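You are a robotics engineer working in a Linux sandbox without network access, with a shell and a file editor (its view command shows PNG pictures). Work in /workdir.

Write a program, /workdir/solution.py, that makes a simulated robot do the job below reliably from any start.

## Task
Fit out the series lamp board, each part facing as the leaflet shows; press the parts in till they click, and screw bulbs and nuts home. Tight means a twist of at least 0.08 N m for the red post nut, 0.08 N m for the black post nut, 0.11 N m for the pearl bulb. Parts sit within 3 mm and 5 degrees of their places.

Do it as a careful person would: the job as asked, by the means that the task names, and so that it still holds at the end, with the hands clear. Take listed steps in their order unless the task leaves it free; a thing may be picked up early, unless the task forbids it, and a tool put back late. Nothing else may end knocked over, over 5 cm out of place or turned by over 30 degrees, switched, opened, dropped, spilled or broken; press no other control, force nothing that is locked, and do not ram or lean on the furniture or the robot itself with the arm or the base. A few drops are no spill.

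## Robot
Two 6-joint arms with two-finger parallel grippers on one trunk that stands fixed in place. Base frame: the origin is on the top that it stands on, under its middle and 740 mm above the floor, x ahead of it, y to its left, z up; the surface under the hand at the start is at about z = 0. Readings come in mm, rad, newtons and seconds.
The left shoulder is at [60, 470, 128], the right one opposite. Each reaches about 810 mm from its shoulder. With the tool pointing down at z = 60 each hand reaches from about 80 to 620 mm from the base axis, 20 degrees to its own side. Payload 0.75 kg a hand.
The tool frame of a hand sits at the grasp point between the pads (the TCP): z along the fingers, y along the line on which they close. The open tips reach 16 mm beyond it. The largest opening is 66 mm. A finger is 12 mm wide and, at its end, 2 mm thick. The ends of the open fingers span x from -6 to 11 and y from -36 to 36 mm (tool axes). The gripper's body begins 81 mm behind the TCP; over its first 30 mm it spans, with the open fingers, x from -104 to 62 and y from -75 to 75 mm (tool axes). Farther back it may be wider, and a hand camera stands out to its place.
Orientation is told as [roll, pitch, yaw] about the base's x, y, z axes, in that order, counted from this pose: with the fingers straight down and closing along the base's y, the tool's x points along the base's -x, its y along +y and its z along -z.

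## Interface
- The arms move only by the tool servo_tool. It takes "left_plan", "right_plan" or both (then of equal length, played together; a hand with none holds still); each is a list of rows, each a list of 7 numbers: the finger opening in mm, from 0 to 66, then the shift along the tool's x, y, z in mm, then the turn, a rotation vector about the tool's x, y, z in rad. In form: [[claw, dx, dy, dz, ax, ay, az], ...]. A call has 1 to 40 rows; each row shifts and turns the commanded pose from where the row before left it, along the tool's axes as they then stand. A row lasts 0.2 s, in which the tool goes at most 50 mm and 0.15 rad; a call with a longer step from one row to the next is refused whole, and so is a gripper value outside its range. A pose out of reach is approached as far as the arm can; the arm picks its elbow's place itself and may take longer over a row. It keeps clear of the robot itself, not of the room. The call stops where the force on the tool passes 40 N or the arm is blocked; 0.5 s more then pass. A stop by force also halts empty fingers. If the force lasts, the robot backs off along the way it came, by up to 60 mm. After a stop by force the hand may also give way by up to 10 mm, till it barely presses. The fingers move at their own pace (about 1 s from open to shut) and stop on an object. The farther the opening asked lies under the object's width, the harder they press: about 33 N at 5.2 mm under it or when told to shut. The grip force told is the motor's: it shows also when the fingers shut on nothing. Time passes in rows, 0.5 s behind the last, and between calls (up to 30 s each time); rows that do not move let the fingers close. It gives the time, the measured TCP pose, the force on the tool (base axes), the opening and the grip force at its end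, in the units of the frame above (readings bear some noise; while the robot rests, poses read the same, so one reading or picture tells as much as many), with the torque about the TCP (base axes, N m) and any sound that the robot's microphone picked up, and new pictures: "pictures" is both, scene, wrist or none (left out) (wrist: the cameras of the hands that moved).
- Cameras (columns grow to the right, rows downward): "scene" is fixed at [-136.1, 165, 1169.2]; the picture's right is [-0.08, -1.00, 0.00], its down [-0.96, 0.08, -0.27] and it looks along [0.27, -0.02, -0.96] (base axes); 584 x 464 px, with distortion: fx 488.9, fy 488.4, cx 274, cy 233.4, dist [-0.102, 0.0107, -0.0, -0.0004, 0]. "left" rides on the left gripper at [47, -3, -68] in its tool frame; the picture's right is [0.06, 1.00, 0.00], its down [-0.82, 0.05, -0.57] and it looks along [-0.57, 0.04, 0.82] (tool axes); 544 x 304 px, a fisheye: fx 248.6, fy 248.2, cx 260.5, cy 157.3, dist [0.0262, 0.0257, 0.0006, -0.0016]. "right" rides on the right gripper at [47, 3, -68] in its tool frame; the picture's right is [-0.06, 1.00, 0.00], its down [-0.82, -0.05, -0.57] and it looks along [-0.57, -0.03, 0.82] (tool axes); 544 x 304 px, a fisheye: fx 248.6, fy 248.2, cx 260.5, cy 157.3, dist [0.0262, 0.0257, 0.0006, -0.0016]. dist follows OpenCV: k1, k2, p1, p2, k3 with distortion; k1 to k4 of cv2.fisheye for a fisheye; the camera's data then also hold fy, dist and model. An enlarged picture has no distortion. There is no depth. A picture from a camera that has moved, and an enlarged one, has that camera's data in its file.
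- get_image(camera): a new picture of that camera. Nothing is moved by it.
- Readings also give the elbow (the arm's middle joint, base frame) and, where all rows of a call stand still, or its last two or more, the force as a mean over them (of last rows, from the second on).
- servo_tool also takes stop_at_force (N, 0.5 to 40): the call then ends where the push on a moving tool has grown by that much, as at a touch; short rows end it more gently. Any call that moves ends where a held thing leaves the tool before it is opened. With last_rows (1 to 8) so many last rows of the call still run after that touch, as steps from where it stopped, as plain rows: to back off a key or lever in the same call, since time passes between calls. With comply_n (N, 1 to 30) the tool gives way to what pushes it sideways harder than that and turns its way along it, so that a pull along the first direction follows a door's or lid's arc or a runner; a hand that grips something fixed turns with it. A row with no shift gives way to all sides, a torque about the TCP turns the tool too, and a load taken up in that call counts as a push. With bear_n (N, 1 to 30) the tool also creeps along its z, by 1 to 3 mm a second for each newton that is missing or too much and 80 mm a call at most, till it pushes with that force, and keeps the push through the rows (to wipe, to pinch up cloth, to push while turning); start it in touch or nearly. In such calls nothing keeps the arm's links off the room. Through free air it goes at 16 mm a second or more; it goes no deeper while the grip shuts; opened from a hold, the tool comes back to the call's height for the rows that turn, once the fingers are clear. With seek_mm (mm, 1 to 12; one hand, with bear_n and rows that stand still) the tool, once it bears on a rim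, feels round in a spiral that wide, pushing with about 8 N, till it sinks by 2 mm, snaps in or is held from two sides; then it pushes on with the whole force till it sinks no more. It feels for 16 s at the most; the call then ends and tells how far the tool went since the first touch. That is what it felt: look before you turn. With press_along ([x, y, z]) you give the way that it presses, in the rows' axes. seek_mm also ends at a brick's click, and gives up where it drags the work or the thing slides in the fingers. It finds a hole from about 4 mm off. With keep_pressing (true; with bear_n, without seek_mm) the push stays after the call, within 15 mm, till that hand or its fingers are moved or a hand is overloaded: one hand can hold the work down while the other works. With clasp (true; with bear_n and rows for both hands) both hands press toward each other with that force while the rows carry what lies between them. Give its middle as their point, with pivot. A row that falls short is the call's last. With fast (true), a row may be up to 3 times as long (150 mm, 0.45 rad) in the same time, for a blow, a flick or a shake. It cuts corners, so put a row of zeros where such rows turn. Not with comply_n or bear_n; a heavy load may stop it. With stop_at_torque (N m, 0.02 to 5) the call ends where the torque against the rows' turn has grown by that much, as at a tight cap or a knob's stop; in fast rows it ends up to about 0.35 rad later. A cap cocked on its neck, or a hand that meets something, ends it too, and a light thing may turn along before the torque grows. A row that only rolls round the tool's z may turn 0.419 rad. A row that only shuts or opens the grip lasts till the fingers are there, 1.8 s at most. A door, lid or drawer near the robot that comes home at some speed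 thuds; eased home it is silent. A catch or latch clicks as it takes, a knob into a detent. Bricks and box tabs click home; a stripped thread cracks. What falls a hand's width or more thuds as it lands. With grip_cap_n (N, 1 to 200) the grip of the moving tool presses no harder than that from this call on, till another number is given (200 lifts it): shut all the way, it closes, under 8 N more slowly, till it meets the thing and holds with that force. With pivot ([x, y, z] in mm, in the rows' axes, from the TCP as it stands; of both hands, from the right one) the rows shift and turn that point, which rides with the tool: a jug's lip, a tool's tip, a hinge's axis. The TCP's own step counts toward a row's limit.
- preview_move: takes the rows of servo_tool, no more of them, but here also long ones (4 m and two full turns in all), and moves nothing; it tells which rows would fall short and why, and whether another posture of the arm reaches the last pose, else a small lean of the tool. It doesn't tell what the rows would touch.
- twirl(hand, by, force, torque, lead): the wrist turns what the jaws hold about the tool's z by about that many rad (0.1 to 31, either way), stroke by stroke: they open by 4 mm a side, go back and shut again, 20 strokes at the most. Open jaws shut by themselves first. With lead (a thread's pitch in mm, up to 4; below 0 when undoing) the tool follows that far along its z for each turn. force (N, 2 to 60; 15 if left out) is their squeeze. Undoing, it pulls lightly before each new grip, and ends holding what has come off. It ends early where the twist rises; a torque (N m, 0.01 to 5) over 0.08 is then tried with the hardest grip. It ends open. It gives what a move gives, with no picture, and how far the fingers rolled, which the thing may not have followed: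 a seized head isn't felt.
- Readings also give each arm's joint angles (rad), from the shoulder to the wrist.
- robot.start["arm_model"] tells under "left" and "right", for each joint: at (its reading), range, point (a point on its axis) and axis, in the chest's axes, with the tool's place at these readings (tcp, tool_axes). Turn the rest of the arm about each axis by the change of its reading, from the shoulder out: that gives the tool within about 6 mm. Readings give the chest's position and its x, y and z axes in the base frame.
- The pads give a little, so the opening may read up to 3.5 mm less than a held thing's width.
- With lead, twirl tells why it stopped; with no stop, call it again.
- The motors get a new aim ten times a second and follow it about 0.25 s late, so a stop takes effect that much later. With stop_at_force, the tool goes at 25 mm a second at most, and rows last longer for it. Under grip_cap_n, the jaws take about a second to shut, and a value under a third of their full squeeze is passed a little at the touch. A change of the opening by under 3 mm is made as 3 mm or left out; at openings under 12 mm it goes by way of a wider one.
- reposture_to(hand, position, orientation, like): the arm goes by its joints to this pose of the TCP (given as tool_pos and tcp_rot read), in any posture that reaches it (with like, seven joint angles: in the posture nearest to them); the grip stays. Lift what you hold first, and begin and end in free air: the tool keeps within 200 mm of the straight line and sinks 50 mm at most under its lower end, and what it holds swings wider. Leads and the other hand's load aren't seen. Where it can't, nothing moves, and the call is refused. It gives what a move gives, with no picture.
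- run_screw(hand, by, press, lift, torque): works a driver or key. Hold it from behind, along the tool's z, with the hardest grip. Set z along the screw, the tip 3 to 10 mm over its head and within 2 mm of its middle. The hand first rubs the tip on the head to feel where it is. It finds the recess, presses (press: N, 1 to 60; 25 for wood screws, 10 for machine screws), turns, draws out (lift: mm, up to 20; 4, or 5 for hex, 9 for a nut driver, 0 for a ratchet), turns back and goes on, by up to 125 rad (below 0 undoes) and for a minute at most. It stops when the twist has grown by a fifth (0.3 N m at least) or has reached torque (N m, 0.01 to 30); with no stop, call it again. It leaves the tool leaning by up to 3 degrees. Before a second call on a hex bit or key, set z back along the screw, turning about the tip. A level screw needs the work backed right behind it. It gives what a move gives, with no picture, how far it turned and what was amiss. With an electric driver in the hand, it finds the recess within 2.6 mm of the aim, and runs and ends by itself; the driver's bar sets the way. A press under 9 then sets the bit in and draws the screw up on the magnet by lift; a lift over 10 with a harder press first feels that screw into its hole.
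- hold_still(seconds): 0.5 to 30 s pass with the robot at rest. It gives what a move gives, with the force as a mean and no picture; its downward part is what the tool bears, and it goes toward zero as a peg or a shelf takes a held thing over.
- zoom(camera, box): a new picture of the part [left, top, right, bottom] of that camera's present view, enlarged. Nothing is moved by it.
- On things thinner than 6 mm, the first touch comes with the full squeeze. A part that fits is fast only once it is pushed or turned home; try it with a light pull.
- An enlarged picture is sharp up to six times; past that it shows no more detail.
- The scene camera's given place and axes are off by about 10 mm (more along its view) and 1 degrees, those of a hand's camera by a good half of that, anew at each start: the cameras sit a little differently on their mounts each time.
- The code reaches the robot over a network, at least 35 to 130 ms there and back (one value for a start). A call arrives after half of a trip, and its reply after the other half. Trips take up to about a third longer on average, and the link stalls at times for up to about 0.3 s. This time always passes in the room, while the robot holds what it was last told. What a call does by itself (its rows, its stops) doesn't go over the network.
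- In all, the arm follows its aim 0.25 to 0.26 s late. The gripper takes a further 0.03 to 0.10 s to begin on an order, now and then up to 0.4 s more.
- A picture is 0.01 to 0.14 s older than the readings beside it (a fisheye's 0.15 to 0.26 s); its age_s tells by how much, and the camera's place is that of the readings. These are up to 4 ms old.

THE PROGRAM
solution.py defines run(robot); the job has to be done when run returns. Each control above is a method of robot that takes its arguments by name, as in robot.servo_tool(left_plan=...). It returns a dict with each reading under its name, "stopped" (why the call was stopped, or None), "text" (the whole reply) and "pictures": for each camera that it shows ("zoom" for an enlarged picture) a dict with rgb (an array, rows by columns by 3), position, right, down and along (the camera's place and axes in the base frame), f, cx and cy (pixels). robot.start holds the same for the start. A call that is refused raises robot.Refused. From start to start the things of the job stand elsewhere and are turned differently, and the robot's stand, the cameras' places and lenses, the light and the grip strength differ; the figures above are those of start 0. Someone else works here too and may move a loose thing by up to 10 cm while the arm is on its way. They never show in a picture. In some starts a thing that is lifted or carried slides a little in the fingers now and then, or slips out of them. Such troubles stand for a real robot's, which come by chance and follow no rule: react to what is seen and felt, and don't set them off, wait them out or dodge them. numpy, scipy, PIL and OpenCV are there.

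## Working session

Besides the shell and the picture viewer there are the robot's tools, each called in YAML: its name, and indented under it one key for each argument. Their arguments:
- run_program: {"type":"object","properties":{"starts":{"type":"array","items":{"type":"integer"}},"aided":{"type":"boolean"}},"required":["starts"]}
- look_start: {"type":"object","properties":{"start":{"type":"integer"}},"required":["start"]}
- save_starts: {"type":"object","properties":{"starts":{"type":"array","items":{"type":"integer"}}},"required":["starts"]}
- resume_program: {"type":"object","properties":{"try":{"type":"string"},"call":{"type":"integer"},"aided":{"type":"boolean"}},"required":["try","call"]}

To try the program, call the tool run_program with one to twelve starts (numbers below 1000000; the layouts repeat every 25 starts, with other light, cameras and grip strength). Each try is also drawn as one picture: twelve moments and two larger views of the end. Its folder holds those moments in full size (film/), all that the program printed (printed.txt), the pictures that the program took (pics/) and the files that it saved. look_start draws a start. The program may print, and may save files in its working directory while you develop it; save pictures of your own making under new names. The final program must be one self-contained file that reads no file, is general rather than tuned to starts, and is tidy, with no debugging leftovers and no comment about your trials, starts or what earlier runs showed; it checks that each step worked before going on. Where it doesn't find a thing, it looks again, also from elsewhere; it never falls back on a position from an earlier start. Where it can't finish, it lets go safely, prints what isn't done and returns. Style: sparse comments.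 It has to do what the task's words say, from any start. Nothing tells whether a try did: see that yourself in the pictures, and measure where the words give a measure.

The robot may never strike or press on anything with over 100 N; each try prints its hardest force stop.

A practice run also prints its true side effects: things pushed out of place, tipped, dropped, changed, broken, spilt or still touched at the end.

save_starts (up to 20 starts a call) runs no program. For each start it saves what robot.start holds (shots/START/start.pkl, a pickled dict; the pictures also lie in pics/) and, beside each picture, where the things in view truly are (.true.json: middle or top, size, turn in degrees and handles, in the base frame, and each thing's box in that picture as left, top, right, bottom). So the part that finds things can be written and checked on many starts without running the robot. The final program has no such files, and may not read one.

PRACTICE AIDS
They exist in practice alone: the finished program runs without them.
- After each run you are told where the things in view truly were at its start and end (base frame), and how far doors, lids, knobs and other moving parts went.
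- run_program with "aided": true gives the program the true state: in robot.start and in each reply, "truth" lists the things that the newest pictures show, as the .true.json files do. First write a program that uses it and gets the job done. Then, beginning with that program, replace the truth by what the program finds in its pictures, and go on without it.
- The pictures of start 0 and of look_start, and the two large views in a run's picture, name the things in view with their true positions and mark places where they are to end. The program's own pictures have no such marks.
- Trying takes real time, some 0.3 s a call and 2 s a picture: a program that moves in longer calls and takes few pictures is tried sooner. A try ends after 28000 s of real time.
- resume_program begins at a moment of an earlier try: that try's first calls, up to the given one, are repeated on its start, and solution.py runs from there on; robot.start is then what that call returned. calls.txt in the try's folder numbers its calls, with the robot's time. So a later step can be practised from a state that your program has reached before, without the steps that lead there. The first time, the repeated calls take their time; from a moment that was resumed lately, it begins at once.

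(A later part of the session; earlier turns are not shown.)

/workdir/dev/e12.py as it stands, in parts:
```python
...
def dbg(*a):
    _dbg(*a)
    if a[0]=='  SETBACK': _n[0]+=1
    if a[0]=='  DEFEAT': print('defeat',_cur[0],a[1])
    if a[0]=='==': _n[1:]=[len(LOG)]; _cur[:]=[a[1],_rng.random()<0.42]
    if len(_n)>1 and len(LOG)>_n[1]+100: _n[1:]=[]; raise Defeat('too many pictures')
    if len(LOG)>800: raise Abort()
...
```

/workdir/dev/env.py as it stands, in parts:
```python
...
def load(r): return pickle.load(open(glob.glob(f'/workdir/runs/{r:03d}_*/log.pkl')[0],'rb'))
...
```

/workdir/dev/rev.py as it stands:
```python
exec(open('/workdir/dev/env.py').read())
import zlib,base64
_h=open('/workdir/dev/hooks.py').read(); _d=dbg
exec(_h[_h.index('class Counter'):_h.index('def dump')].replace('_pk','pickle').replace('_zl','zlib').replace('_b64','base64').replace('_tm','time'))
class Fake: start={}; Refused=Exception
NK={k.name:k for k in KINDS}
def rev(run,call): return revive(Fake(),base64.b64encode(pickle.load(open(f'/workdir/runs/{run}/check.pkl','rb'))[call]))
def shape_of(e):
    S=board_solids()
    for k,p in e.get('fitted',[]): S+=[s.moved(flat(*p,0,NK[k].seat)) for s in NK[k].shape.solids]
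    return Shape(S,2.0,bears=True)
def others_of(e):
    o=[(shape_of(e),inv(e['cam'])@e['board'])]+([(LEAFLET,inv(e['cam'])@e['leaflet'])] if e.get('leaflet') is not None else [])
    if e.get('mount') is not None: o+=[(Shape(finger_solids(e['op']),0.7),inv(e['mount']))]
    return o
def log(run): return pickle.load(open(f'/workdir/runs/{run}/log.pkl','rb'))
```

run_program:
  starts: [1,2,4,5,8,10,12,14,17]

```text
start 1: the program ran to its end; ended at 1969 s after 1078 calls; force stops 1, the hardest at 41 N; side effects: none; picture: runs/040_start1/film.png
truly, at the start (base frame, mm): series lamp board middle [325.0, 42.0, 38.0], turned -90.0 degrees; switch module middle [300.0, 389.0, 14.0], turned -89.0 degrees; switch module middle [276.0, 297.0, 14.0], turned 89.0 degrees; switch module middle [183.0, 358.0, 14.0], turned -112.0 degrees; pilot lamp module middle [82.0, 334.0, 13.0], turned -86.0 degrees; three-pin module middle [127.0, 231.0, 12.0], turned -60.0 degrees; cover plate middle [522.0, 293.0, 5.0], turned 8.0 degrees; round voltmeter middle [130.0, -43.0, 13.0], turned 179.0 degrees; square ammeter middle [244.0, -268.0, 13.0], turned -112.0 degrees; fuse carrier middle [477.0, 127.0, 15.0], turned 148.0 degrees; fuse carrier middle [355.0, 324.0, 15.0], turned -112.0 degrees; pointer knob middle [101.0, -109.0, 9.0], turned -142.0 degrees; red post nut middle [48.0, -308.0, 9.0], turned 87.0 degrees; black post nut middle [225.0, -391.0, 9.0], turned -167.0 degrees; pearl bulb middle [251.0, -454.0, 38.0], turned -163.0 degrees; pearl bulb middle [319.0, -219.0, 38.0], turned -65.0 degrees
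truly, at the end (base frame, mm): series lamp board middle [326.0, 43.0, 38.0], turned -91.0 degrees; switch module middle [266.0, 179.0, 51.0], turned -91.0 degrees; switch module middle [266.0, 151.0, 51.0], turned -91.0 degrees; switch module middle [265.0, 123.0, 51.0], turned -91.0 degrees; pilot lamp module middle [265.0, 95.0, 50.0], turned -91.0 degrees; three-pin module middle [264.0, 56.0, 49.0], turned -91.0 degrees; cover plate middle [265.0, 112.0, 53.0], turned -91.0 degrees; round voltmeter middle [388.0, -26.0, 49.0], turned -91.0 degrees; square ammeter middle [386.0, -96.0, 49.0], turned -91.0 degrees; fuse carrier middle [331.0, 102.0, 66.0], turned -91.0 degrees; fuse carrier middle [332.0, 177.0, 66.0], turned -91.0 degrees; pointer knob middle [329.0, 23.0, 57.0], turned -91.0 degrees; red post nut middle [328.0, -42.0, 62.0], turned 87.0 degrees; black post nut middle [327.0, -97.0, 62.0], turned -64.0 degrees; pearl bulb middle [390.0, 112.0, 94.0], turned 131.0 degrees; pearl bulb middle [391.0, 182.0, 94.0], turned -66.0 degrees
setbacks 9 fails []
real 2413 in calls 2162

start 2: the program ran to its end; ended at 1138 s after 403 calls; force stops 0; side effects: none; picture: runs/040_start2/film.png
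truly, at the start (base frame, mm): series lamp board middle [257.0, 16.0, 38.0], turned -89.0 degrees; switch module middle [58.0, 165.0, 14.0], turned 66.0 degrees; switch module middle [145.0, 263.0, 14.0], turned 79.0 degrees; switch module middle [221.0, 478.0, 14.0], turned 68.0 degrees; pilot lamp module middle [242.0, 273.0, 13.0], turned -165.0 degrees; three-pin module middle [336.0, 421.0, 12.0], turned -80.0 degrees; cover plate middle [459.0, 312.0, 5.0], turned 108.0 degrees; round voltmeter middle [418.0, -157.0, 13.0], turned -56.0 degrees; square ammeter middle [85.0, -157.0, 13.0], turned -136.0 degrees; fuse carrier middle [39.0, 242.0, 15.0], turned 70.0 degrees; fuse carrier middle [199.0, 342.0, 15.0], turned -82.0 degrees; pointer knob middle [206.0, -464.0, 9.0], turned 176.0 degrees; red post nut middle [110.0, -58.0, 9.0], turned 98.0 degrees; black post nut middle [489.0, -293.0, 9.0], turned 14.0 degrees; pearl bulb middle [199.0, -293.0, 38.0], turned 65.0 degrees; pearl bulb middle [51.0, -320.0, 38.0], turned -91.0 degrees
truly, at the end (base frame, mm): series lamp board middle [257.0, 16.0, 38.0], turned -89.0 degrees; switch module middle [194.0, 122.0, 51.0], turned -90.0 degrees; switch module middle [194.0, 150.0, 51.0], turned -89.0 degrees; pilot lamp module middle [195.0, 66.0, 50.0], turned 91.0 degrees; three-pin module middle [195.0, 27.0, 49.0], turned -89.0 degrees; cover plate middle [459.0, 312.0, 5.0], turned 108.0 degrees; round voltmeter middle [418.0, -157.0, 13.0], turned -56.0 degrees; square ammeter middle [85.0, -157.0, 13.0], turned -136.0 degrees; fuse carrier middle [39.0, 242.0, 15.0], turned 70.0 degrees; fuse carrier middle [199.0, 342.0, 15.0], turned -82.0 degrees; pointer knob middle [206.0, -464.0, 9.0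], turned 176.0 degrees; red post nut middle [110.0, -58.0, 9.0], turned 98.0 degrees; black post nut middle [489.0, -293.0, 9.0], turned 14.0 degrees; pearl bulb middle [199.0, -293.0, 38.0], turned 65.0 degrees; pearl bulb middle [51.0, -320.0, 38.0], turned -91.0 degrees; pearl bulb middle [443.0, -347.0, 38.0], turned 105.0 degrees
defeat switch module (-79, -62) too many pictures
defeat cover plate (-68, -62) a module is missing under it
aborted
setbacks 7 fails ['switch module', 'cover plate']
real 1218 in calls 1010

start 4: the program ran to its end; ended at 1602 s after 875 calls; force stops 2, the hardest at 44 N; side effects: none; picture: runs/040_start4/film.png
truly, at the start (base frame, mm): series lamp board middle [325.0, -60.0, 38.0], turned -90.0 degrees; switch module middle [474.0, 112.0, 14.0], turned 169.0 degrees; switch module middle [168.0, -4.0, 14.0], turned 164.0 degrees; switch module middle [137.0, 126.0, 14.0], turned -115.0 degrees; pilot lamp module middle [189.0, 279.0, 13.0], turned -131.0 degrees; three-pin module middle [24.0, 301.0, 12.0], turned -105.0 degrees; cover plate middle [453.0, 244.0, 5.0], turned 156.0 degrees; round voltmeter middle [379.0, -581.0, 13.0], turned -46.0 degrees; square ammeter middle [485.0, -144.0, 13.0], turned -83.0 degrees; fuse carrier middle [77.0, 95.0, 15.0], turned 104.0 degrees; fuse carrier middle [115.0, 230.0, 15.0], turned 73.0 degrees; pointer knob middle [227.0, -313.0, 9.0], turned 166.0 degrees; red post nut middle [220.0, -528.0, 9.0], turned -61.0 degrees; black post nut middle [282.0, -288.0, 9.0], turned -163.0 degrees; pearl bulb middle [261.0, -399.0, 38.0], turned 53.0 degrees; pearl bulb middle [527.0, -419.0, 38.0], turned -34.0 degrees
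truly, at the end (base frame, mm): series lamp board middle [323.0, -59.0, 38.0], turned -91.0 degrees; switch module middle [263.0, 21.0, 51.0], turned -91.0 degrees; switch module middle [264.0, 49.0, 51.0], turned -91.0 degrees; switch module middle [264.0, 77.0, 51.0], turned -91.0 degrees; pilot lamp module middle [263.0, -7.0, 50.0], turned -91.0 degrees; three-pin module middle [261.0, -46.0, 49.0], turned -91.0 degrees; cover plate middle [263.0, 10.0, 53.0], turned -91.0 degrees; round voltmeter middle [385.0, -129.0, 49.0], turned -91.0 degrees; square ammeter middle [384.0, -199.0, 49.0], turned -91.0 degrees; fuse carrier middle [328.0, 0.0, 66.0], turned 89.0 degrees; fuse carrier middle [330.0, 75.0, 66.0], turned 89.0 degrees; pointer knob middle [327.0, -79.0, 57.0], turned -92.0 degrees; red post nut middle [326.0, -144.0, 62.0], turned 156.0 degrees; black post nut middle [325.0, -199.0, 62.0], turned 115.0 degrees; pearl bulb middle [389.0, 79.0, 94.0], turned -18.0 degrees; pearl bulb middle [386.0, -61.0, 94.0], turned -172.0 degrees
setbacks 7 fails []
real 2009 in calls 1820

start 5: the program ran to its end; ended at 1504 s after 864 calls; force stops 0; side effects: none; picture: runs/040_start5/film.png
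truly, at the start (base frame, mm): series lamp board middle [313.0, -53.0, 38.0], turned -95.0 degrees; switch module middle [109.0, 131.0, 14.0], turned -129.0 degrees; switch module middle [220.0, 187.0, 14.0], turned -80.0 degrees; switch module middle [481.0, 89.0, 14.0], turned 117.0 degrees; pilot lamp module middle [136.0, 343.0, 13.0], turned -68.0 degrees; three-pin module middle [533.0, 283.0, 12.0], turned -124.0 degrees; cover plate middle [402.0, 268.0, 5.0], turned -86.0 degrees; round voltmeter middle [471.0, -315.0, 13.0], turned 11.0 degrees; square ammeter middle [298.0, -363.0, 13.0], turned -31.0 degrees; fuse carrier middle [228.0, 231.0, 15.0], turned 8.0 degrees; fuse carrier middle [129.0, -1.0, 15.0], turned -83.0 degrees; pointer knob middle [92.0, -258.0, 9.0], turned 145.0 degrees; red post nut middle [59.0, -318.0, 9.0], turned 108.0 degrees; black post nut middle [293.0, -294.0, 9.0], turned -70.0 degrees; pearl bulb middle [477.0, -211.0, 38.0], turned -142.0 degrees; pearl bulb middle [293.0, -457.0, 38.0], turned 15.0 degrees
truly, at the end (base frame, mm): series lamp board middle [312.0, -54.0, 38.0], turned -96.0 degrees; switch module middle [266.0, 87.0, 51.0], turned -96.0 degrees; switch module middle [263.0, 59.0, 51.0], turned -96.0 degrees; switch module middle [259.0, 32.0, 51.0], turned -97.0 degrees; pilot lamp module middle [256.0, 4.0, 50.0], turned -96.0 degrees; three-pin module middle [252.0, -35.0, 49.0], turned -96.0 degrees; cover plate middle [258.0, 21.0, 53.0], turned -96.0 degrees; round voltmeter middle [367.0, -129.0, 49.0], turned -96.0 degrees; square ammeter middle [359.0, -198.0, 49.0], turned -97.0 degrees; fuse carrier middle [331.0, 79.0, 66.0], turned 84.0 degrees; fuse carrier middle [322.0, 5.0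, 66.0], turned 84.0 degrees; pointer knob middle [313.0, -74.0, 57.0], turned -97.0 degrees; red post nut middle [306.0, -139.0, 62.0], turned 74.0 degrees; black post nut middle [300.0, -193.0, 62.0], turned -66.0 degrees; pearl bulb middle [374.0, -61.0, 94.0], turned 65.0 degrees; pearl bulb middle [382.0, 9.0, 94.0], turned -70.0 degrees
setbacks 7 fails []
real 1946 in calls 1770

start 8: the program ran to its end; ended at 2233 s after 975 calls; force stops 0; side effects: none; picture: runs/040_start8/film.png
truly, at the start (base frame, mm): series lamp board middle [196.0, 53.0, 38.0], turned -93.0 degrees; switch module middle [464.0, 265.0, 14.0], turned 0.0 degrees; switch module middle [229.0, 271.0, 14.0], turned 99.0 degrees; switch module middle [244.0, 434.0, 14.0], turned 114.0 degrees; pilot lamp module middle [39.0, 314.0, 13.0], turned -159.0 degrees; three-pin module middle [459.0, 145.0, 12.0], turned -48.0 degrees; cover plate middle [377.0, 387.0, 5.0], turned -82.0 degrees; round voltmeter middle [424.0, 18.0, 13.0], turned 153.0 degrees; square ammeter middle [168.0, -358.0, 13.0], turned -93.0 degrees; fuse carrier middle [370.0, 124.0, 15.0], turned -73.0 degrees; fuse carrier middle [199.0, 365.0, 15.0], turned -123.0 degrees; pointer knob middle [219.0, -427.0, 9.0], turned 20.0 degrees; red post nut middle [200.0, -170.0, 9.0], turned -80.0 degrees; black post nut middle [326.0, -278.0, 9.0], turned -125.0 degrees; pearl bulb middle [368.0, -97.0, 38.0], turned -103.0 degrees; pearl bulb middle [504.0, -353.0, 38.0], turned -75.0 degrees
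truly, at the end (base frame, mm): series lamp board middle [195.0, 48.0, 38.0], turned -94.0 degrees; switch module middle [143.0, 187.0, 51.0], turned -94.0 degrees; switch module middle [139.0, 132.0, 51.0], turned -94.0 degrees; switch module middle [141.0, 159.0, 51.0], turned -94.0 degrees; pilot lamp module middle [137.0, 104.0, 50.0], turned 86.0 degrees; three-pin module middle [134.0, 65.0, 49.0], turned -94.0 degrees; cover plate middle [138.0, 121.0, 53.0], turned -94.0 degrees; round voltmeter middle [253.0, -24.0, 49.0], turned -94.0 degrees; square ammeter middle [248.0, -94.0, 49.0], turned -94.0 degrees; fuse carrier middle [209.0, 182.0, 66.0], turned -94.0 degrees; fuse carrier middle [203.0, 107.0, 66.0], turned -94.0 degrees; pointer knob middle [198.0, 28.0, 57.0], turned -94.0 degrees; red post nut middle [193.0, -37.0, 62.0], turned -131.0 degrees; black post nut middle [212.0, -104.0, 57.0], turned -86.0 degrees; pearl bulb middle [258.0, 44.0, 94.0], turned 108.0 degrees; pearl bulb middle [268.0, 183.0, 94.0], turned 115.0 degrees
defeat black nut (140, 4) too many pictures
Not done: the black nut at (140, 4) on the board: too many pictures.
setbacks 5 fails ['black nut']
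real 2547 in calls 2188

start 10: the program ran to its end; ended at 1638 s after 516 calls; force stops 0; side effects: none; picture: runs/040_start10/film.png
truly, at the start (base frame, mm): series lamp board middle [368.0, 53.0, 38.0], turned 90.0 degrees; switch module middle [212.0, 66.0, 14.0], turned 26.0 degrees; switch module middle [32.0, 297.0, 14.0], turned -156.0 degrees; switch module middle [293.0, 457.0, 14.0], turned -140.0 degrees; pilot lamp module middle [217.0, 325.0, 13.0], turned -59.0 degrees; three-pin module middle [398.0, 477.0, 12.0], turned -135.0 degrees; cover plate middle [470.0, 352.0, 5.0], turned -12.0 degrees; round voltmeter middle [467.0, -198.0, 13.0], turned -12.0 degrees; square ammeter middle [198.0, -89.0, 13.0], turned 7.0 degrees; fuse carrier middle [45.0, 176.0, 15.0], turned 12.0 degrees; fuse carrier middle [222.0, 202.0, 15.0], turned -20.0 degrees; pointer knob middle [482.0, -305.0, 9.0], turned -60.0 degrees; red post nut middle [184.0, -387.0, 9.0], turned 160.0 degrees; black post nut middle [52.0, -136.0, 9.0], turned 116.0 degrees; pearl bulb middle [582.0, -300.0, 38.0], turned -57.0 degrees; pearl bulb middle [241.0, -336.0, 38.0], turned -77.0 degrees
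truly, at the end (base frame, mm): series lamp board middle [368.0, 53.0, 38.0], turned 90.0 degrees; switch module middle [431.0, -82.0, 51.0], turned 90.0 degrees; switch module middle [344.0, -9.0, 71.0], turned 175.0 degrees; switch module middle [431.0, -54.0, 51.0], turned 90.0 degrees; pilot lamp module middle [431.0, 2.0, 50.0], turned -90.0 degrees; three-pin module middle [430.0, 41.0, 49.0], turned 90.0 degrees; cover plate middle [470.0, 352.0, 5.0], turned -12.0 degrees; round voltmeter middle [467.0, -198.0, 13.0], turned -12.0 degrees; square ammeter middle [198.0, -89.0, 13.0], turned 7.0 degrees; fuse carrier middle [45.0, 176.0, 15.0], turned 12.0 degrees; fuse carrier middle [222.0, 202.0, 15.0], turned -20.0 degrees; pointer knob middle [482.0, -305.0, 9.0], turned -60.0 degrees; red post nut middle [184.0, -387.0, 9.0], turned 160.0 degrees; black post nut middle [52.0, -136.0, 9.0], turned 116.0 degrees; pearl bulb middle [582.0, -300.0, 38.0], turned -57.0 degrees; pearl bulb middle [241.0, -336.0, 38.0], turned -77.0 degrees
defeat switch module (-79, -62) it is nowhere to be seen
defeat cover plate (-68, -62) a module is missing under it
aborted
setbacks 1 fails ['switch module', 'cover plate']
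real 1616 in calls 1348

start 12: the program ran to its end; ended at 1909 s after 741 calls; force stops 0; side effects: none; picture: runs/040_start12/film.png
truly, at the start (base frame, mm): series lamp board middle [330.0, 42.0, 38.0], turned -92.0 degrees; switch module middle [245.0, 385.0, 14.0], turned 173.0 degrees; switch module middle [50.0, 225.0, 14.0], turned -169.0 degrees; switch module middle [130.0, 150.0, 14.0], turned 70.0 degrees; pilot lamp module middle [264.0, 515.0, 13.0], turned -148.0 degrees; three-pin module middle [263.0, 298.0, 12.0], turned 52.0 degrees; cover plate middle [524.0, 371.0, 5.0], turned 30.0 degrees; round voltmeter middle [134.0, 43.0, 13.0], turned -131.0 degrees; square ammeter middle [290.0, -389.0, 13.0], turned 101.0 degrees; fuse carrier middle [360.0, 305.0, 15.0], turned 34.0 degrees; fuse carrier middle [133.0, 217.0, 15.0], turned -3.0 degrees; pointer knob middle [176.0, -368.0, 9.0], turned -112.0 degrees; red post nut middle [106.0, -59.0, 9.0], turned -22.0 degrees; black post nut middle [497.0, 32.0, 9.0], turned 125.0 degrees; pearl bulb middle [322.0, -185.0, 38.0], turned 161.0 degrees; pearl bulb middle [487.0, -227.0, 38.0], turned 28.0 degrees
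truly, at the end (base frame, mm): series lamp board middle [330.0, 42.0, 38.0], turned -92.0 degrees; switch module middle [273.0, 178.0, 51.0], turned -92.0 degrees; switch module middle [271.0, 122.0, 51.0], turned -92.0 degrees; switch module middle [272.0, 150.0, 51.0], turned -92.0 degrees; pilot lamp module middle [270.0, 95.0, 51.0], turned 88.0 degrees; three-pin module middle [269.0, 55.0, 49.0], turned -92.0 degrees; cover plate middle [421.0, 303.0, 22.0], turned -7.0 degrees; round voltmeter middle [391.0, -28.0, 49.0], turned -92.0 degrees; square ammeter middle [389.0, -98.0, 49.0], turned -92.0 degrees; fuse carrier middle [360.0, 305.0, 15.0], turned 34.0 degrees; fuse carrier middle [338.0, 176.0, 66.0], turned 88.0 degrees; pointer knob middle [334.0, 22.0, 57.0], turned -91.0 degrees; red post nut middle [106.0, -59.0, 9.0], turned -22.0 degrees; black post nut middle [497.0, 32.0, 9.0], turned 125.0 degrees; pearl bulb middle [322.0, -185.0, 38.0], turned 161.0 degrees; pearl bulb middle [487.0, -227.0, 38.0], turned 28.0 degrees
defeat cover plate (-68, -62) too many pictures
defeat fuse carrier (-60, 4) too many pictures
aborted
setbacks 38 fails ['cover plate', 'fuse carrier']
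real 2105 in calls 1675

start 14: the program ran to its end; ended at 2515 s after 1120 calls; force stops 0; side effects: none; picture: runs/040_start14/film.png
truly, at the start (base frame, mm): series lamp board middle [344.0, 24.0, 38.0], turned -90.0 degrees; switch module middle [242.0, 314.0, 14.0], turned -121.0 degrees; switch module middle [207.0, 9.0, 14.0], turned 5.0 degrees; switch module middle [482.0, 306.0, 14.0], turned 7.0 degrees; pilot lamp module middle [322.0, 253.0, 13.0], turned 149.0 degrees; three-pin module middle [381.0, 492.0, 12.0], turned -36.0 degrees; cover plate middle [406.0, 340.0, 5.0], turned -85.0 degrees; round voltmeter middle [220.0, -270.0, 13.0], turned -137.0 degrees; square ammeter middle [263.0, -485.0, 13.0], turned 134.0 degrees; fuse carrier middle [210.0, 252.0, 15.0], turned -58.0 degrees; fuse carrier middle [260.0, 416.0, 15.0], turned 79.0 degrees; pointer knob middle [602.0, -250.0, 9.0], turned 56.0 degrees; red post nut middle [238.0, -203.0, 9.0], turned -38.0 degrees; black post nut middle [487.0, -167.0, 9.0], turned 1.0 degrees; pearl bulb middle [152.0, -140.0, 38.0], turned -12.0 degrees; pearl bulb middle [505.0, -364.0, 38.0], turned 90.0 degrees
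truly, at the end (base frame, mm): series lamp board middle [344.0, 23.0, 38.0], turned -91.0 degrees; switch module middle [284.0, 131.0, 51.0], turned -91.0 degrees; switch module middle [283.0, 103.0, 51.0], turned -91.0 degrees; switch module middle [284.0, 159.0, 51.0], turned -90.0 degrees; pilot lamp module middle [283.0, 75.0, 50.0], turned 89.0 degrees; three-pin module middle [282.0, 36.0, 49.0], turned -91.0 degrees; cover plate middle [283.0, 92.0, 53.0], turned -91.0 degrees; round voltmeter middle [406.0, -46.0, 49.0], turned -91.0 degrees; square ammeter middle [388.0, -275.0, 35.0], turned 122.0 degrees; fuse carrier middle [349.0, 82.0, 66.0], turned -91.0 degrees; fuse carrier middle [350.0, 157.0, 66.0], turned -91.0 degrees; pointer knob middle [348.0, 3.0, 57.0], turned -91.0 degrees; red post nut middle [347.0, -62.0, 62.0], turned -148.0 degrees; black post nut middle [346.0, -117.0, 62.0], turned 68.0 degrees; pearl bulb middle [408.0, 92.0, 94.0], turned 175.0 degrees; pearl bulb middle [407.0, 22.0, 94.0], turned -31.0 degrees
defeat ammeter (138, 63) too many pictures
Not done: the ammeter at (138, 63) on the board: too many pictures.
setbacks 6 fails ['ammeter']
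real 2856 in calls 2318

start 17: the program ran to its end; ended at 1751 s after 986 calls; force stops 0; side effects: none; picture: runs/040_start17/film.png
truly, at the start (base frame, mm): series lamp board middle [368.0, 116.0, 38.0], turned -94.0 degrees; switch module middle [176.0, 163.0, 14.0], turned -71.0 degrees; switch module middle [222.0, 521.0, 14.0], turned 166.0 degrees; switch module middle [72.0, 343.0, 14.0], turned -9.0 degrees; pilot lamp module middle [220.0, 367.0, 13.0], turned -163.0 degrees; three-pin module middle [52.0, 194.0, 12.0], turned -31.0 degrees; cover plate middle [345.0, 492.0, 5.0], turned 110.0 degrees; round voltmeter middle [309.0, -189.0, 13.0], turned -24.0 degrees; square ammeter middle [89.0, -340.0, 13.0], turned 8.0 degrees; fuse carrier middle [333.0, 341.0, 15.0], turned -177.0 degrees; fuse carrier middle [212.0, 433.0, 15.0], turned 19.0 degrees; pointer knob middle [224.0, -265.0, 9.0], turned -147.0 degrees; red post nut middle [161.0, -30.0, 9.0], turned 53.0 degrees; black post nut middle [82.0, 18.0, 9.0], turned 119.0 degrees; pearl bulb middle [516.0, -289.0, 38.0], turned -88.0 degrees; pearl bulb middle [275.0, -391.0, 38.0], turned 137.0 degrees
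truly, at the end (base frame, mm): series lamp board middle [368.0, 115.0, 38.0], turned -94.0 degrees; switch module middle [316.0, 254.0, 51.0], turned -94.0 degrees; switch module middle [314.0, 226.0, 51.0], turned -94.0 degrees; switch module middle [312.0, 198.0, 51.0], turned -94.0 degrees; pilot lamp module middle [310.0, 170.0, 50.0], turned 86.0 degrees; three-pin module middle [307.0, 131.0, 49.0], turned -94.0 degrees; cover plate middle [311.0, 187.0, 53.0], turned -94.0 degrees; round voltmeter middle [426.0, 42.0, 49.0], turned -94.0 degrees; square ammeter middle [421.0, -27.0, 49.0], turned -94.0 degrees; fuse carrier middle [382.0, 249.0, 66.0], turned -94.0 degrees; fuse carrier middle [376.0, 174.0, 66.0], turned -95.0 degrees; pointer knob middle [370.0, 95.0, 57.0], turned -95.0 degrees; red post nut middle [366.0, 30.0, 62.0], turned 42.0 degrees; black post nut middle [362.0, -25.0, 62.0], turned 161.0 degrees; pearl bulb middle [436.0, 180.0, 94.0], turned -173.0 degrees; pearl bulb middle [441.0, 250.0, 94.0], turned 56.0 degrees
setbacks 6 fails []
real 2091 in calls 1888
```

```bash
cd /workdir; for d in runs/040_*; do echo "## $d"; awk '/^==/{ if(f) print f, "| routes" r, "| calls", $(NF-2)-c; f=""; r=""; c=$(NF-2)} /FORCED/{f=f $0} /LOST/{if(!f) f="  natural"} /^  route/{if(f) r=r " " substr($3,1,3)} /DEFEAT/{f=f " DEFEAT"} END{if(f) print f,"| routes" substr(r,1,80)}' $d/dbg.txt | tr -s ' ' | cut -c1-150; done
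```

```text
## runs/040_start1
 FORCED switch module [-185. -39. 117.] call 43 | routes res res fit | calls 99
 FORCED pilot lamp module [-60. -76. 119.] call 217 | routes res res res res res fit | calls 190
 FORCED cover plate [-103. -40. 103.] call 425 | routes res fit | calls 56
 FORCED fuse carrier [-149. 9. 115.] call 571 | routes res fit | calls 66
 FORCED red nut [ 312. -262. 129.] call 665 | routes rel fit | calls 104
 FORCED bulb [-51. -75. 142.] call 918 | routes res fit | calls 104
 FORCED bulb [ -25. -193. 137.] call 1028 | routes fit | calls 85
## runs/040_start10
 FORCED switch module [-62. 8. 115.] call 91 | routes rel fit | calls 182
 DEFEAT | routes | calls 224
 DEFEAT | routes
## runs/040_start12
 FORCED switch module [-127. -141. 118.] call 45 | routes fit | calls 38
 FORCED three-pin module [-190. -54. 124.] call 157 | routes rel rel fit | calls 41
 FORCED cover plate [-243. 71. 105.] call 200 DEFEAT | routes fit fit fit fit fit fit fit fit fit fit fit fit fit fit fit fit fit fit fit fit fit fit 
 FORCED ammeter [432. -24. 73.] call 379 | routes fit | calls 69
 FORCED fuse carrier [-168. -201. 114.] call 499 | routes fit | calls 42
 DEFEAT | routes
## runs/040_start14
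 FORCED switch module [ -16. -108. 115.] call 100 | routes res res fit | calls 91
 FORCED voltmeter [197. -45. 146.] call 270 | routes fit | calls 45
 FORCED ammeter [177. 73. 123.] call 318 DEFEAT | routes | calls 233
 FORCED fuse carrier [-203. 4. 127.] call 575 | routes res res fit | calls 84
 FORCED red nut [100. -9. 114.] call 689 | routes res fit | calls 131
 FORCED black nut [142. 16. 110.] call 818 | routes res fit | calls 98
## runs/040_start17
 FORCED switch module [-215. -57. 125.] call 77 | routes res res fit | calls 85
 FORCED three-pin module [ -7. -86. 114.] call 226 | routes res fit | calls 58
 FORCED ammeter [134. 48. 119.] call 392 | routes res fit | calls 89
 FORCED knob [ 75. -195. 70.] call 479 | routes fit | calls 66
 FORCED fuse carrier [-170. -16. 133.] call 544 | routes res fit | calls 64
 FORCED red nut [105. -29. 109.] call 610 | routes res fit | calls 99
## runs/040_start2
 FORCED switch module [-530. -20. 116.] call 98 DEFEAT | routes | calls 240
 natural | routes res fit | calls 56
 DEFEAT | routes
## runs/040_start4
 FORCED switch module [-133. 94. 115.] call 104 | routes fit | calls 41
 FORCED cover plate [-273. 116. 103.] call 202 | routes fit | calls 43
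 FORCED ammeter [118. 96. 117.] call 276 | routes res res fit | calls 99
 FORCED fuse carrier [-218. -147. 133.] call 403 | routes fit | calls 43
 FORCED black nut [162. -6. 111.] call 546 | routes res res res fit | calls 140
## runs/040_start5
 FORCED switch module [-79. -28. 117.] call 114 | routes res fit | calls 79
 FORCED cover plate [-117. -18. 104.] call 245 | routes res fit | calls 62
 FORCED knob [ 48. -50. 125.] call 359 | routes res fit | calls 68
 FORCED fuse carrier [-237. -76. 123.] call 428 | routes fit | calls 41
 FORCED fuse carrier [-45. -41. 115.] call 469 | routes res fit | calls 69
## runs/040_start8
 FORCED fuse carrier [-222. 20. 132.] call 375 | routes res fit | calls 64
 FORCED black nut [150. 19. 110.] call 511 DEFEAT | routes | calls 242
 FORCED bulb [ 57. 133. 141.] call 895 | routes res fit | calls 91
```

```bash
cd /workdir && sed -n '/^def likeness/,/^# -----/p' final.py | tail -n +27; cat dev/show.py; cat dev/sec.sh
```

```text
    return float(np.clip(min(shares, default=0.0) / 0.8, 0, 1) * np.exp(-3 * spill))


def covered(view, others, hue=None):
    """The pixels that known shapes take up; of a shape that bears, only its solids of the given hue count."""
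    mask = np.zeros(view.rgb.shape[:2], np.uint8)
    for shape, T in others:
        for solid in shape.solids:
            P = apply(T, solid.rings.reshape(-1, 3))
            if P[:, 2].min() > 5 and not (hue and shape.bears and LOOKS.get(solid.material) != hue):
                cv2.fillConvexPoly(mask, cv2.convexHull(np.clip(view.project(P), -1e4, 1e4).astype(np.int32)), 1)
    return mask > 0


def blots(view, camera, mask, grain=2):
    """The patches of a mask that may be things: their area, middle pixel and direction."""
    mask = cv2.morphologyEx(mask.astype(np.uint8), cv2.MORPH_OPEN, np.ones((grain, grain)))
    for contour in cv2.findContours(mask, cv2.RETR_EXTERNAL, cv2.CHAIN_APPROX_NONE)[0]:
        hull = cv2.convexHull(contour)
        middle, size, angle = cv2.minAreaRect(on_plane(view, camera, hull, 15.0)[:, :2].astype(np.float32))
        if len(contour) > 20 and (TABLE[0] < middle).all() and (middle < TABLE[1]).all() and min(size) > 9:
            yaw = np.radians(angle) + (np.pi / 2 if size[1] > size[0] else 0)
            yield cv2.contourArea(hull), view.project(apply(inv(camera), np.r_[middle, 15.0])), yaw


def explained(view, camera, things, pixel):
    u, v = np.clip(pixel, 0, view.size - 1).astype(int)
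    return covered(view, [(thing.kind.shape, inv(camera) @ thing.T) for thing in things])[v, u]


def area_seen(view, kind, T):
    return cv2.contourArea(cv2.convexHull(view.project(apply(T, kind.shape.points[::3])).astype(np.float32)))


def rank_guesses(view, camera, guesses, reach, whole=False):
    """Guesses (kind, pose in the room) with the shift that lays each best on the picture's edges, the best first."""
    ranked = []
    for kind, P in guesses:
        T = inv(camera) @ P
        line = Outline(view, kind.whole if whole else kind.shape, T, (), "wood" if P[2, 3] > TOP - 1 else "table", 70)
        if len(line) >= 20:
            span = max(reach * view.f[0] / norm(T[:3, 3]), 4)
            shifts, grain = likely_shifts(view, line, T, span, 1 if guesses[1:] else 3)
            ranked += [(score, kind, T, line, pixels, grain) for score, pixels in shifts]
    return sorted(ranked, key=lambda entry: -entry[0])


def identify(view, camera, level, others, guesses, reach=12.0):
    """The thing that best explains the picture, out of guesses (kind, pose in the room) up to `reach` mm off."""

    def spread(kind):
        return np.array([reach, reach, 5, 0.02, 0.02, 0.15 if kind.period else 0.001])

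    def judge(kind, start, prior, pixels):
        fit = fit_pose(view, kind.shape, start, spread(kind), pixels, prior, others, about=kind.middle)
        like = likeness(view, level, kind, fit.T, others) if fit.score > 0.3 else 0.0
        grounded = np.exp(-0.5 * (max(abs((camera @ fit.T)[2, 3]) - 8, 0) / 10) ** 2)
        return Thing(kind, camera @ fit.T, fit.score * (0.2 + 0.8 * like) * grounded, fit)

    ranked, tried, best = rank_guesses(view, camera, guesses, reach), [], None
    for score, kind, T, line, pixels, grain in ranked:
        tried.append(kind)
        if tried.count(kind) <= 3 and score > 0.7 * ranked[0][0]:
            thing = judge(kind, shifted(view, line, T, pixels, spread(kind), kind.middle), T, 3.0 * grain + 2)
            first = thing.T
            for yaw in kind.lookalike_turns() if tried.count(kind) == 1 and thing.fit.score > 0.4 else ():
                turned = inv(camera) @ first @ flat(0, 0, yaw)
                thing = max(thing, judge(kind, turned, turned, 4.0), key=lambda thing: thing.quality)
            if best is None or thing.quality > best.quality:
                best = thing
    return best


def find_things(view, camera, level, others, known):
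    """The things standing on the table in a picture, but for those already known there."""
    free, found = ~covered(view, others), []
    patches = [(*blot, hue) for hue, mask in hues(level).items() for blot in blots(view, camera, mask & free)]
    for area, pixel, yaw, hue in sorted(patches, key=lambda patch: -patch[0]):
        if explained(view, camera, known + found, pixel):
            continue
        guesses = []
        for kind in KINDS:
            x, y, _ = on_plane(view, camera, pixel, 0.7 * kind.size[2])[0]
            if kind.hue == hue and 0.3 < area / area_seen(view, kind, inv(camera) @ flat(x, y, yaw)) < 2.2:
                guesses += [(kind, flat(x, y, yaw + a)) for a in kind.yaws(np.pi if kind.size[0] > 100 else np.pi / 12)]
        thing = identify(view, camera, level, others, guesses)
        if thing and thing.quality > 0.4:
            x, y, _ = on_plane(view, camera, view.project(apply(inv(camera), thing.middle)), thing.kind.middle[2])[0]
            found.append(Thing(thing.kind, flat(x, y, yaw_of(thing.T)), thing.quality))
    return found


def find_fallen(view, camera, level, others, known, kind, board):
    """The things of a kind that lie any way up in a picture, on the table or on the board."""
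    grain = max(2, round(3 * view.f[0] / camera[2, 3]))
    taken = [(thing.kind.shape, inv(camera) @ thing.T) for thing in known]
    patches, found = [], []
    for hue in {kind.hue, HUE_OF.get(kind.shape.solids[0].material, kind.hue)}:
        free = ~ndimage.binary_dilation(covered(view, others + taken, hue), iterations=max(grain // 2, 1))
        patches += blots(view, camera, hues(level)[hue] & free, grain)
    for area, pixel, _ in sorted(patches, key=lambda patch: -patch[0])[:8]:
        over_board = (np.abs(apply(inv(board), on_plane(view, camera, pixel, TOP + 10)[0])[:2]) < (182, 102)).all()
        floor = TOP if over_board else 0.0
        x, y, _ = on_plane(view, camera, pixel, floor + 0.6 * kind.size.min())[0]
        share = area / area_seen(view, kind, inv(camera) @ flat(x, y, 0, floor))
        if explained(view, camera, found, pixel) or not 0.15 < share < 6:
            continue
        guesses = [(kind, kind.lying(rot, x, y, floor)) for rot in kind.falls()]
        spread, things = np.array([10, 10, 10, 0.25, 0.25, 0.25]), []
        for _, _, T, line, pixels, coarse in rank_guesses(view, camera, guesses, 0.3 * kind.size.max() + 4, True)[:20]:
            start = shifted(view, line, T, pixels, spread * [1, 1, 1, 0.1, 0.1, 0.1], kind.middle)
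            fit = fit_pose(view, kind.whole, start, spread, 3.0 * coarse + 2, T, others + taken, about=kind.middle)
            if fit.score > 0.3:
                P = camera @ fit.T
                quality = fit.score * (0.2 + 0.8 * likeness(view, level, kind, fit.T, others + taken))
                down = kind.rests[(kind.rests @ P[2, :3]).argmin()]
                sway = np.cross(down, P[2, :3])
                if norm(sway) < 0.2 and down @ P[2, :3] < 0:
                    things.append(Thing(kind, P @ pose(kind.middle, turn(-sway)) @ pose(-kind.middle), quality))
                else:
                    things.append(Thing(kind, P, 0.8 * quality))
        thing = max(things, key=lambda thing: thing.quality, default=None)
        if thing and thing.quality > 0.3:
            ray, high = thing.middle - camera[:3, 3], kind.lowest(thing.T) - floor
            if abs(high) < 6 or not over_board:
                thing.T = shift(*-ray * high / ray[2]) @ thing.T
            found.append(thing)
    return found


# ---------------------------------------------------------------- choosing grasps and ways
# show.py RUN n n n ... : overlays of the logged fits
exec(open('/workdir/dev/rev.py').read())
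L=log(sys.argv[1]); ims=[]
for n in map(int,sys.argv[2:]):
    e=L[n]; v=View(e['pic']); im=v.rgb.copy()
    sc=3 if im.shape[1]<500 else 2
    im=cv2.resize(im,None,fx=sc,fy=sc,interpolation=cv2.INTER_CUBIC)
    if e.get('T') is not None:
        sh=NK[e['kind']].shape if 'kind' in e else BOARD
        oth=[(Shape(finger_solids(e['op']),0.7),inv(e['mount']))] if e.get('mount') is not None else []
        o=Outline(v,sh,e['T'],oth,None); o.place(v,e['T'])
        for u in o.uv: cv2.circle(im,tuple(((u+0.5)*sc).astype(int)),1,(255,0,255),-1)
    im=cv2.resize(im,None,fx=520/im.shape[0],fy=520/im.shape[0],interpolation=cv2.INTER_AREA)
    cv2.putText(im,f"{n} {e['tag']}",(5,20),0,0.7,(255,255,0),2); ims.append(im)
rows=[];cur=[]
for im in ims:
    if sum(i.shape[1] for i in cur)+im.shape[1]>1600 and cur: rows.append(cur); cur=[]
    cur.append(im)
rows.append(cur); W=max(sum(i.shape[1] for i in r) for r in rows)
Image.fromarray(np.vstack([np.pad(np.hstack(r),((0,0),(0,W-sum(i.shape[1] for i in r)),(0,0))) for r in rows])).save('/workdir/pics/m.png')
sec () 
{ 
    awk -v p="$2" '/^== /{f=index($0,p)>0} f' runs/$1/dbg.txt | sed 's/ | stops so far[^|]*//; s/clock: [0-9.]*//' | cut -c1-${3:-140}
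}
```

```bash
cd /workdir && . dev/sec.sh; for a in "040_start2:switch module (-79" "040_start8:black nut" "040_start10:switch module (-107" "040_start14:ammeter" ; do r=${a%%:*}; p=${a#*:}; echo "#### $r"; sec $r "$p" 150 | grep -v "hints scene \[\]\|lower\|hints \(left\|right\) \[\]" | sed -n '/FORCED/,$p' | uniq -c | cut -c5- | head -22; done; echo; sec 040_start12 "cover" 150 | sed -n '/FORCED/,$p' | head -24
```

```text
#### 040_start2
  1   FORCED switch module [-530.  -20.  116.] call 98
  1       HEARD thud 195.70
  1   SETBACK forced drop 
  1   LOST at [244.92 549.76 103.77] 101
  1         look 37
  1     hints left [(0.71, [116.0, 571.0, 12.0])]
  1     hints left [(0.68, [118.0, 570.0, 12.0])]
  1     seen switch module 1.00 [131.15 569.84  15.32] -178.65 tilt 102.01
  1   SETBACK there is no way to bring it to its place 
  1   lacking ['switch module'] 127
  1   lacking ['switch module'] 96
  1   lacking ['switch module'] 80
  1   lacking ['switch module'] 66
  1   lacking ['switch module'] 60
  1   lacking ['switch module'] 55
  1   lacking ['switch module'] 46
  1   lacking ['switch module'] 41
  1   lacking ['switch module'] 35
  1   lacking ['switch module'] 30
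  1   lacking ['switch module'] 25
  1     seen cover plate 0.84 [466.01 318.66   0.  ] 108.34 tilt 0.00
  1   lacking ['switch module'] 20
#### 040_start8
  1   FORCED black nut [150.  19. 110.] call 511
  1   SETBACK forced drop 
  1   LOST at [217.39 -86.98 101.03] 514
  1         look 123
  1     hints right [(0.58, [234.0, -101.0, 57.0]), (0.45, [283.0, 9.0, 60.0])]
  1     hints right [(0.62, [234.0, -101.0, 57.0])]
  1     hints right [(0.46, [298.0, -96.0, 85.0]), (0.38, [268.0, -121.0, 64.0])]
  1     hints right [(0.36, [299.0, -95.0, 87.0]), (0.38, [270.0, -120.0, 56.0])]
  1     hints right [(0.49, [233.0, -102.0, 57.0]), (0.48, [261.0, 158.0, 54.0])]
  1     hints left [(0.36, [71.0, -5.0, 10.0]), (0.71, [235.0, -101.0, 57.0]), (0.4, [211.0, -225.0, 8.0])]
  1     hints left [(0.46, [246.0, 182.0, 68.0])]
  1     hints left [(0.56, [295.0, 208.0, 71.0]), (0.36, [302.0, 172.0, 60.0])]
  1     hints left [(0.5, [290.0, 152.0, 46.0])]
  1     hints left [(0.46, [293.0, 85.0, 56.0])]
  1     hints scene [(0.47, [143.0, -313.0, 8.0]), (0.34, [483.0, -512.0, 11.0]), (0.41, [529.0, -325.0, 8.0])]
  1     hints scene [(0.38, [202.0, -251.0, 8.0]), (0.77, [234.0, -101.0, 57.0]), (0.31, [196.0, -440.0, 10.0]), (0.33, [386.0, -105.0, 12.0])]
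  1     hints scene [(0.45, [246.0, 182.0, 59.0]), (0.54, [265.0, 10.0, 60.0]), (0.4, [299.0, 88.0, 58.0])]
  1     hints scene [(0.36, [520.0, -330.0, 8.0])]
  1     hints scene [(0.39, [527.0, -326.0, 8.0]), (0.54, [285.0, 12.0, 59.0]), (0.74, [233.0, -102.0, 57.0])]
  1     hints scene [(0.44, [242.0, 169.0, 69.0]), (0.31, [267.0, -51.0, 60.0]), (0.52, [268.0, 14.0, 53.0]), (0.39, [298.0, 87.0, 59.0])]
  1   lacking ['black nut'] 263
  1   lacking ['black nut'] 193
#### 040_start10
  1   FORCED switch module [-62.   8. 115.] call 91
  1   SETBACK forced drop 
  1   LOST at [355.52  -1.01  96.01] 94
  1         look 33
  1     hints right [(0.41, [328.0, 9.0, 70.0])]
  1     hints right [(0.59, [326.0, 5.0, 78.0]), (0.49, [581.0, 327.0, 21.0])]
  1     hints left [(0.32, [333.0, -0.0, 66.0])]
  1     hints left [(0.35, [675.0, 271.0, 21.0])]
  1     hints scene [(0.59, [319.0, 5.0, 69.0])]
  1   lacking ['switch module'] 80
  1   lacking ['switch module'] 55
  1   lacking ['switch module'] 40
  1   lacking ['switch module'] 35
  1     hints right [(0.32, [601.0, 361.0, 22.0]), (0.38, [328.0, 15.0, 60.0])]
  1   lacking ['switch module'] 30
  1   lacking ['switch module'] 24
  1     seen cover plate 0.74 [445.67 369.25   0.  ] -10.38 tilt 0.00
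  1   lacking ['switch module'] 20
  1   lacking ['switch module'] 17
  1   lacking ['switch module'] 14
  1     hints left [(0.45, [338.0, -8.0, 52.0])]
  1   lacking ['switch module'] 12
#### 040_start14
  1   FORCED ammeter [177.  73. 123.] call 318
  1   SETBACK forced drop 
  1   LOST at [ 407.89 -149.12  104.9 ] 321
  1         look 84
  1     seen knob 0.67 [ 594.25 -257.77    0.  ] 57.31 tilt 0.00
  1     hints right [(0.42, [352.0, -173.0, 24.0]), (0.43, [296.0, 4.0, 72.0])]
  1     hints right [(0.36, [369.0, -176.0, 24.0])]
  1     hints right [(0.32, [305.0, 33.0, 81.0])]
  1     hints left [(0.35, [370.0, 77.0, 74.0]), (0.58, [412.0, -4.0, 71.0])]
  1     hints left [(0.34, [409.0, 53.0, 91.0])]
  1     hints right [(0.38, [394.0, -167.0, 23.0])]
  1     hints right [(0.38, [345.0, -167.0, 23.0])]
  1     hints scene [(0.52, [-53.0, 515.0, 23.0]), (0.53, [-57.0, 426.0, 28.0])]
  1     hints scene [(0.56, [389.0, 593.0, 28.0])]
  1   lacking ['ammeter'] 39
  1   lacking ['ammeter'] 27
  1   lacking ['ammeter'] 22
  1     hints right [(0.47, [272.0, -601.0, 23.0]), (0.42, [342.0, -170.0, 26.0])]
  1   lacking ['ammeter'] 16
  1     hints right [(0.3, [74.0, -577.0, 28.0]), (0.45, [-18.0, -368.0, 22.0])]
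  1   lacking ['ammeter'] 12
  1     hints left [(0.39, [4.0, 356.0, 22.0])]

  FORCED cover plate [-243.   71.  105.] call 200
  SETBACK forced drop 
  LOST at [394.4  260.5   98.44] 203
        look 61
    hints left [(0.63, [426.0, 290.0, 5.0])]
    hints left [(0.63, [424.0, 289.0, 5.0])]
    hints left [(0.64, [422.0, 297.0, 5.0])]
    seen cover plate 1.00 [422.26 296.69   0.  ] -5.91 tilt 0.00
  route left fit [271.24  97.45] 2.15 lean 0 w 58 d 3 at [422.26 296.69] -5.91 end tilt 0.00 0.00
    part 65 0.45 0.64 [-2.65 -5.56 16.5   0.02 10.46  0.08]
    hints left [(0.62, [431.0, 290.0, 5.0])]
    hints left [(0.65, [424.0, 289.0, 5.0])]
    hints left [(0.63, [422.0, 297.0, 5.0])]
    seen cover plate 1.00 [424.11 289.11   0.  ] -5.84 tilt 0.00
  SETBACK it isn't where it was 
  route left fit [271.24  97.45] 13.50 lean 0 w 58 d 3 at [424.11 289.11] -5.84 end tilt 0.00 0.00
    part 69 0.28 0.36 [-5.    1.78 14.56  0.44  4.33 -1.05]
    hints left []
    seen cover plate 0.60 [423.98 289.21   0.  ] -5.69 tilt 0.00
  SETBACK it isn't where it was 
  route left fit [271.24  97.45] 22.20 lean 0 w 58 d 3 at [423.98 289.21] -5.69 end tilt 0.00 0.00
    part 72 0.46 0.66 [-5.15  1.92 16.41 -0.21 10.5  -0.2 ]
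    hints left [(0.63, [431.0, 291.0, 5.0])]
    hints left [(0.65, [424.0, 289.0, 5.0])]
```

```bash
cd /workdir && grep -n "keep(" src/*.py | cut -c1-220; python3 - <<'E'
import pickle
for r in ('040_start2','040_start8','040_start10','040_start14','040_start12'):
    L=pickle.load(open(f'runs/{r}/log.pkl','rb')); 
    s=open(f'runs/{r}/dbg.txt').read()
    import re
    print(r,len(L),re.findall(r'LOST.*\n\s+look (\d+)',s))
E
```

```text
src/k_job.py:66:        keep("scene", view)
src/k_job.py:101:        n = keep("board", view, T=fit.T, cam=arm.camera, q=arm.q, side=arm.name, op=arm.opening, mount=arm.calibration.mount())
src/k_job.py:118:        keep("first", view, T=fit.T, cam=arm.camera, q=arm.q, side=arm.name, op=arm.opening, mount=arm.calibration.mount())
src/k_job.py:183:        keep("scan", view, cam=eye.camera, eye=eye.name, board=room.board, leaflet=room.leaflet,
src/l_work.py:96:        n = keep("part", view, kind=thing.kind.name, cam=arm.camera, P=thing.T, T=seen and seen.fit.T, op=arm.opening,
src/l_work.py:130:        n = keep("near", view, kind=kind.name, cam=arm.camera, P=P, T=fit.T, op=arm.opening, mount=arm.calibration.mount())
src/l_work.py:200:        n = keep("held", view, kind=kind.name, cam=arm.camera, H=load.H, T=fit.T, op=arm.opening, mount=mount,
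040_start2 151 ['37', '137']
040_start8 260 ['95', '123', '246']
040_start10 190 ['33']
040_start14 289 ['32', '71', '84', '193', '220', '241']
040_start12 309 ['21', '46', '61', '171', '201']
```

```bash
cd /workdir && cat > dev/mm.py <<'E'
# mm.py RUN:n[,n..] ... : plain montage of logged pictures
import sys,pickle,cv2,numpy as np
from PIL import Image
ims=[]
for a in sys.argv[1:]:
    r,ns=a.split(':'); L=pickle.load(open(f'/workdir/runs/{r}/log.pkl','rb'))
    for n in map(int,ns.split(',')):
        im=L[n]['pic']['rgb']; s=400/max(im.shape[:2]); im=cv2.resize(im,None,fx=s,fy=s,interpolation=cv2.INTER_AREA)
        im=np.pad(im,((0,400-im.shape[0]),(0,400-im.shape[1]),(0,0))).copy(); cv2.putText(im,f"{r[-7:]} {n} {L[n]['tag']}",(5,18),0,0.55,(255,255,0),2); ims.append(im)
while len(ims)%4: ims.append(0*ims[0])
Image.fromarray(np.vstack([np.hstack(ims[i:i+4]) for i in range(0,len(ims),4)])).save('/workdir/pics/m.png')
E
python3 dev/mm.py 040_start2:38,39,40,41 040_start8:124,125,126,127 040_start10:34,35,36,37 040_start14:85,86,87,88 040_start12:62,63,64,65
```

```text
(no output)
```

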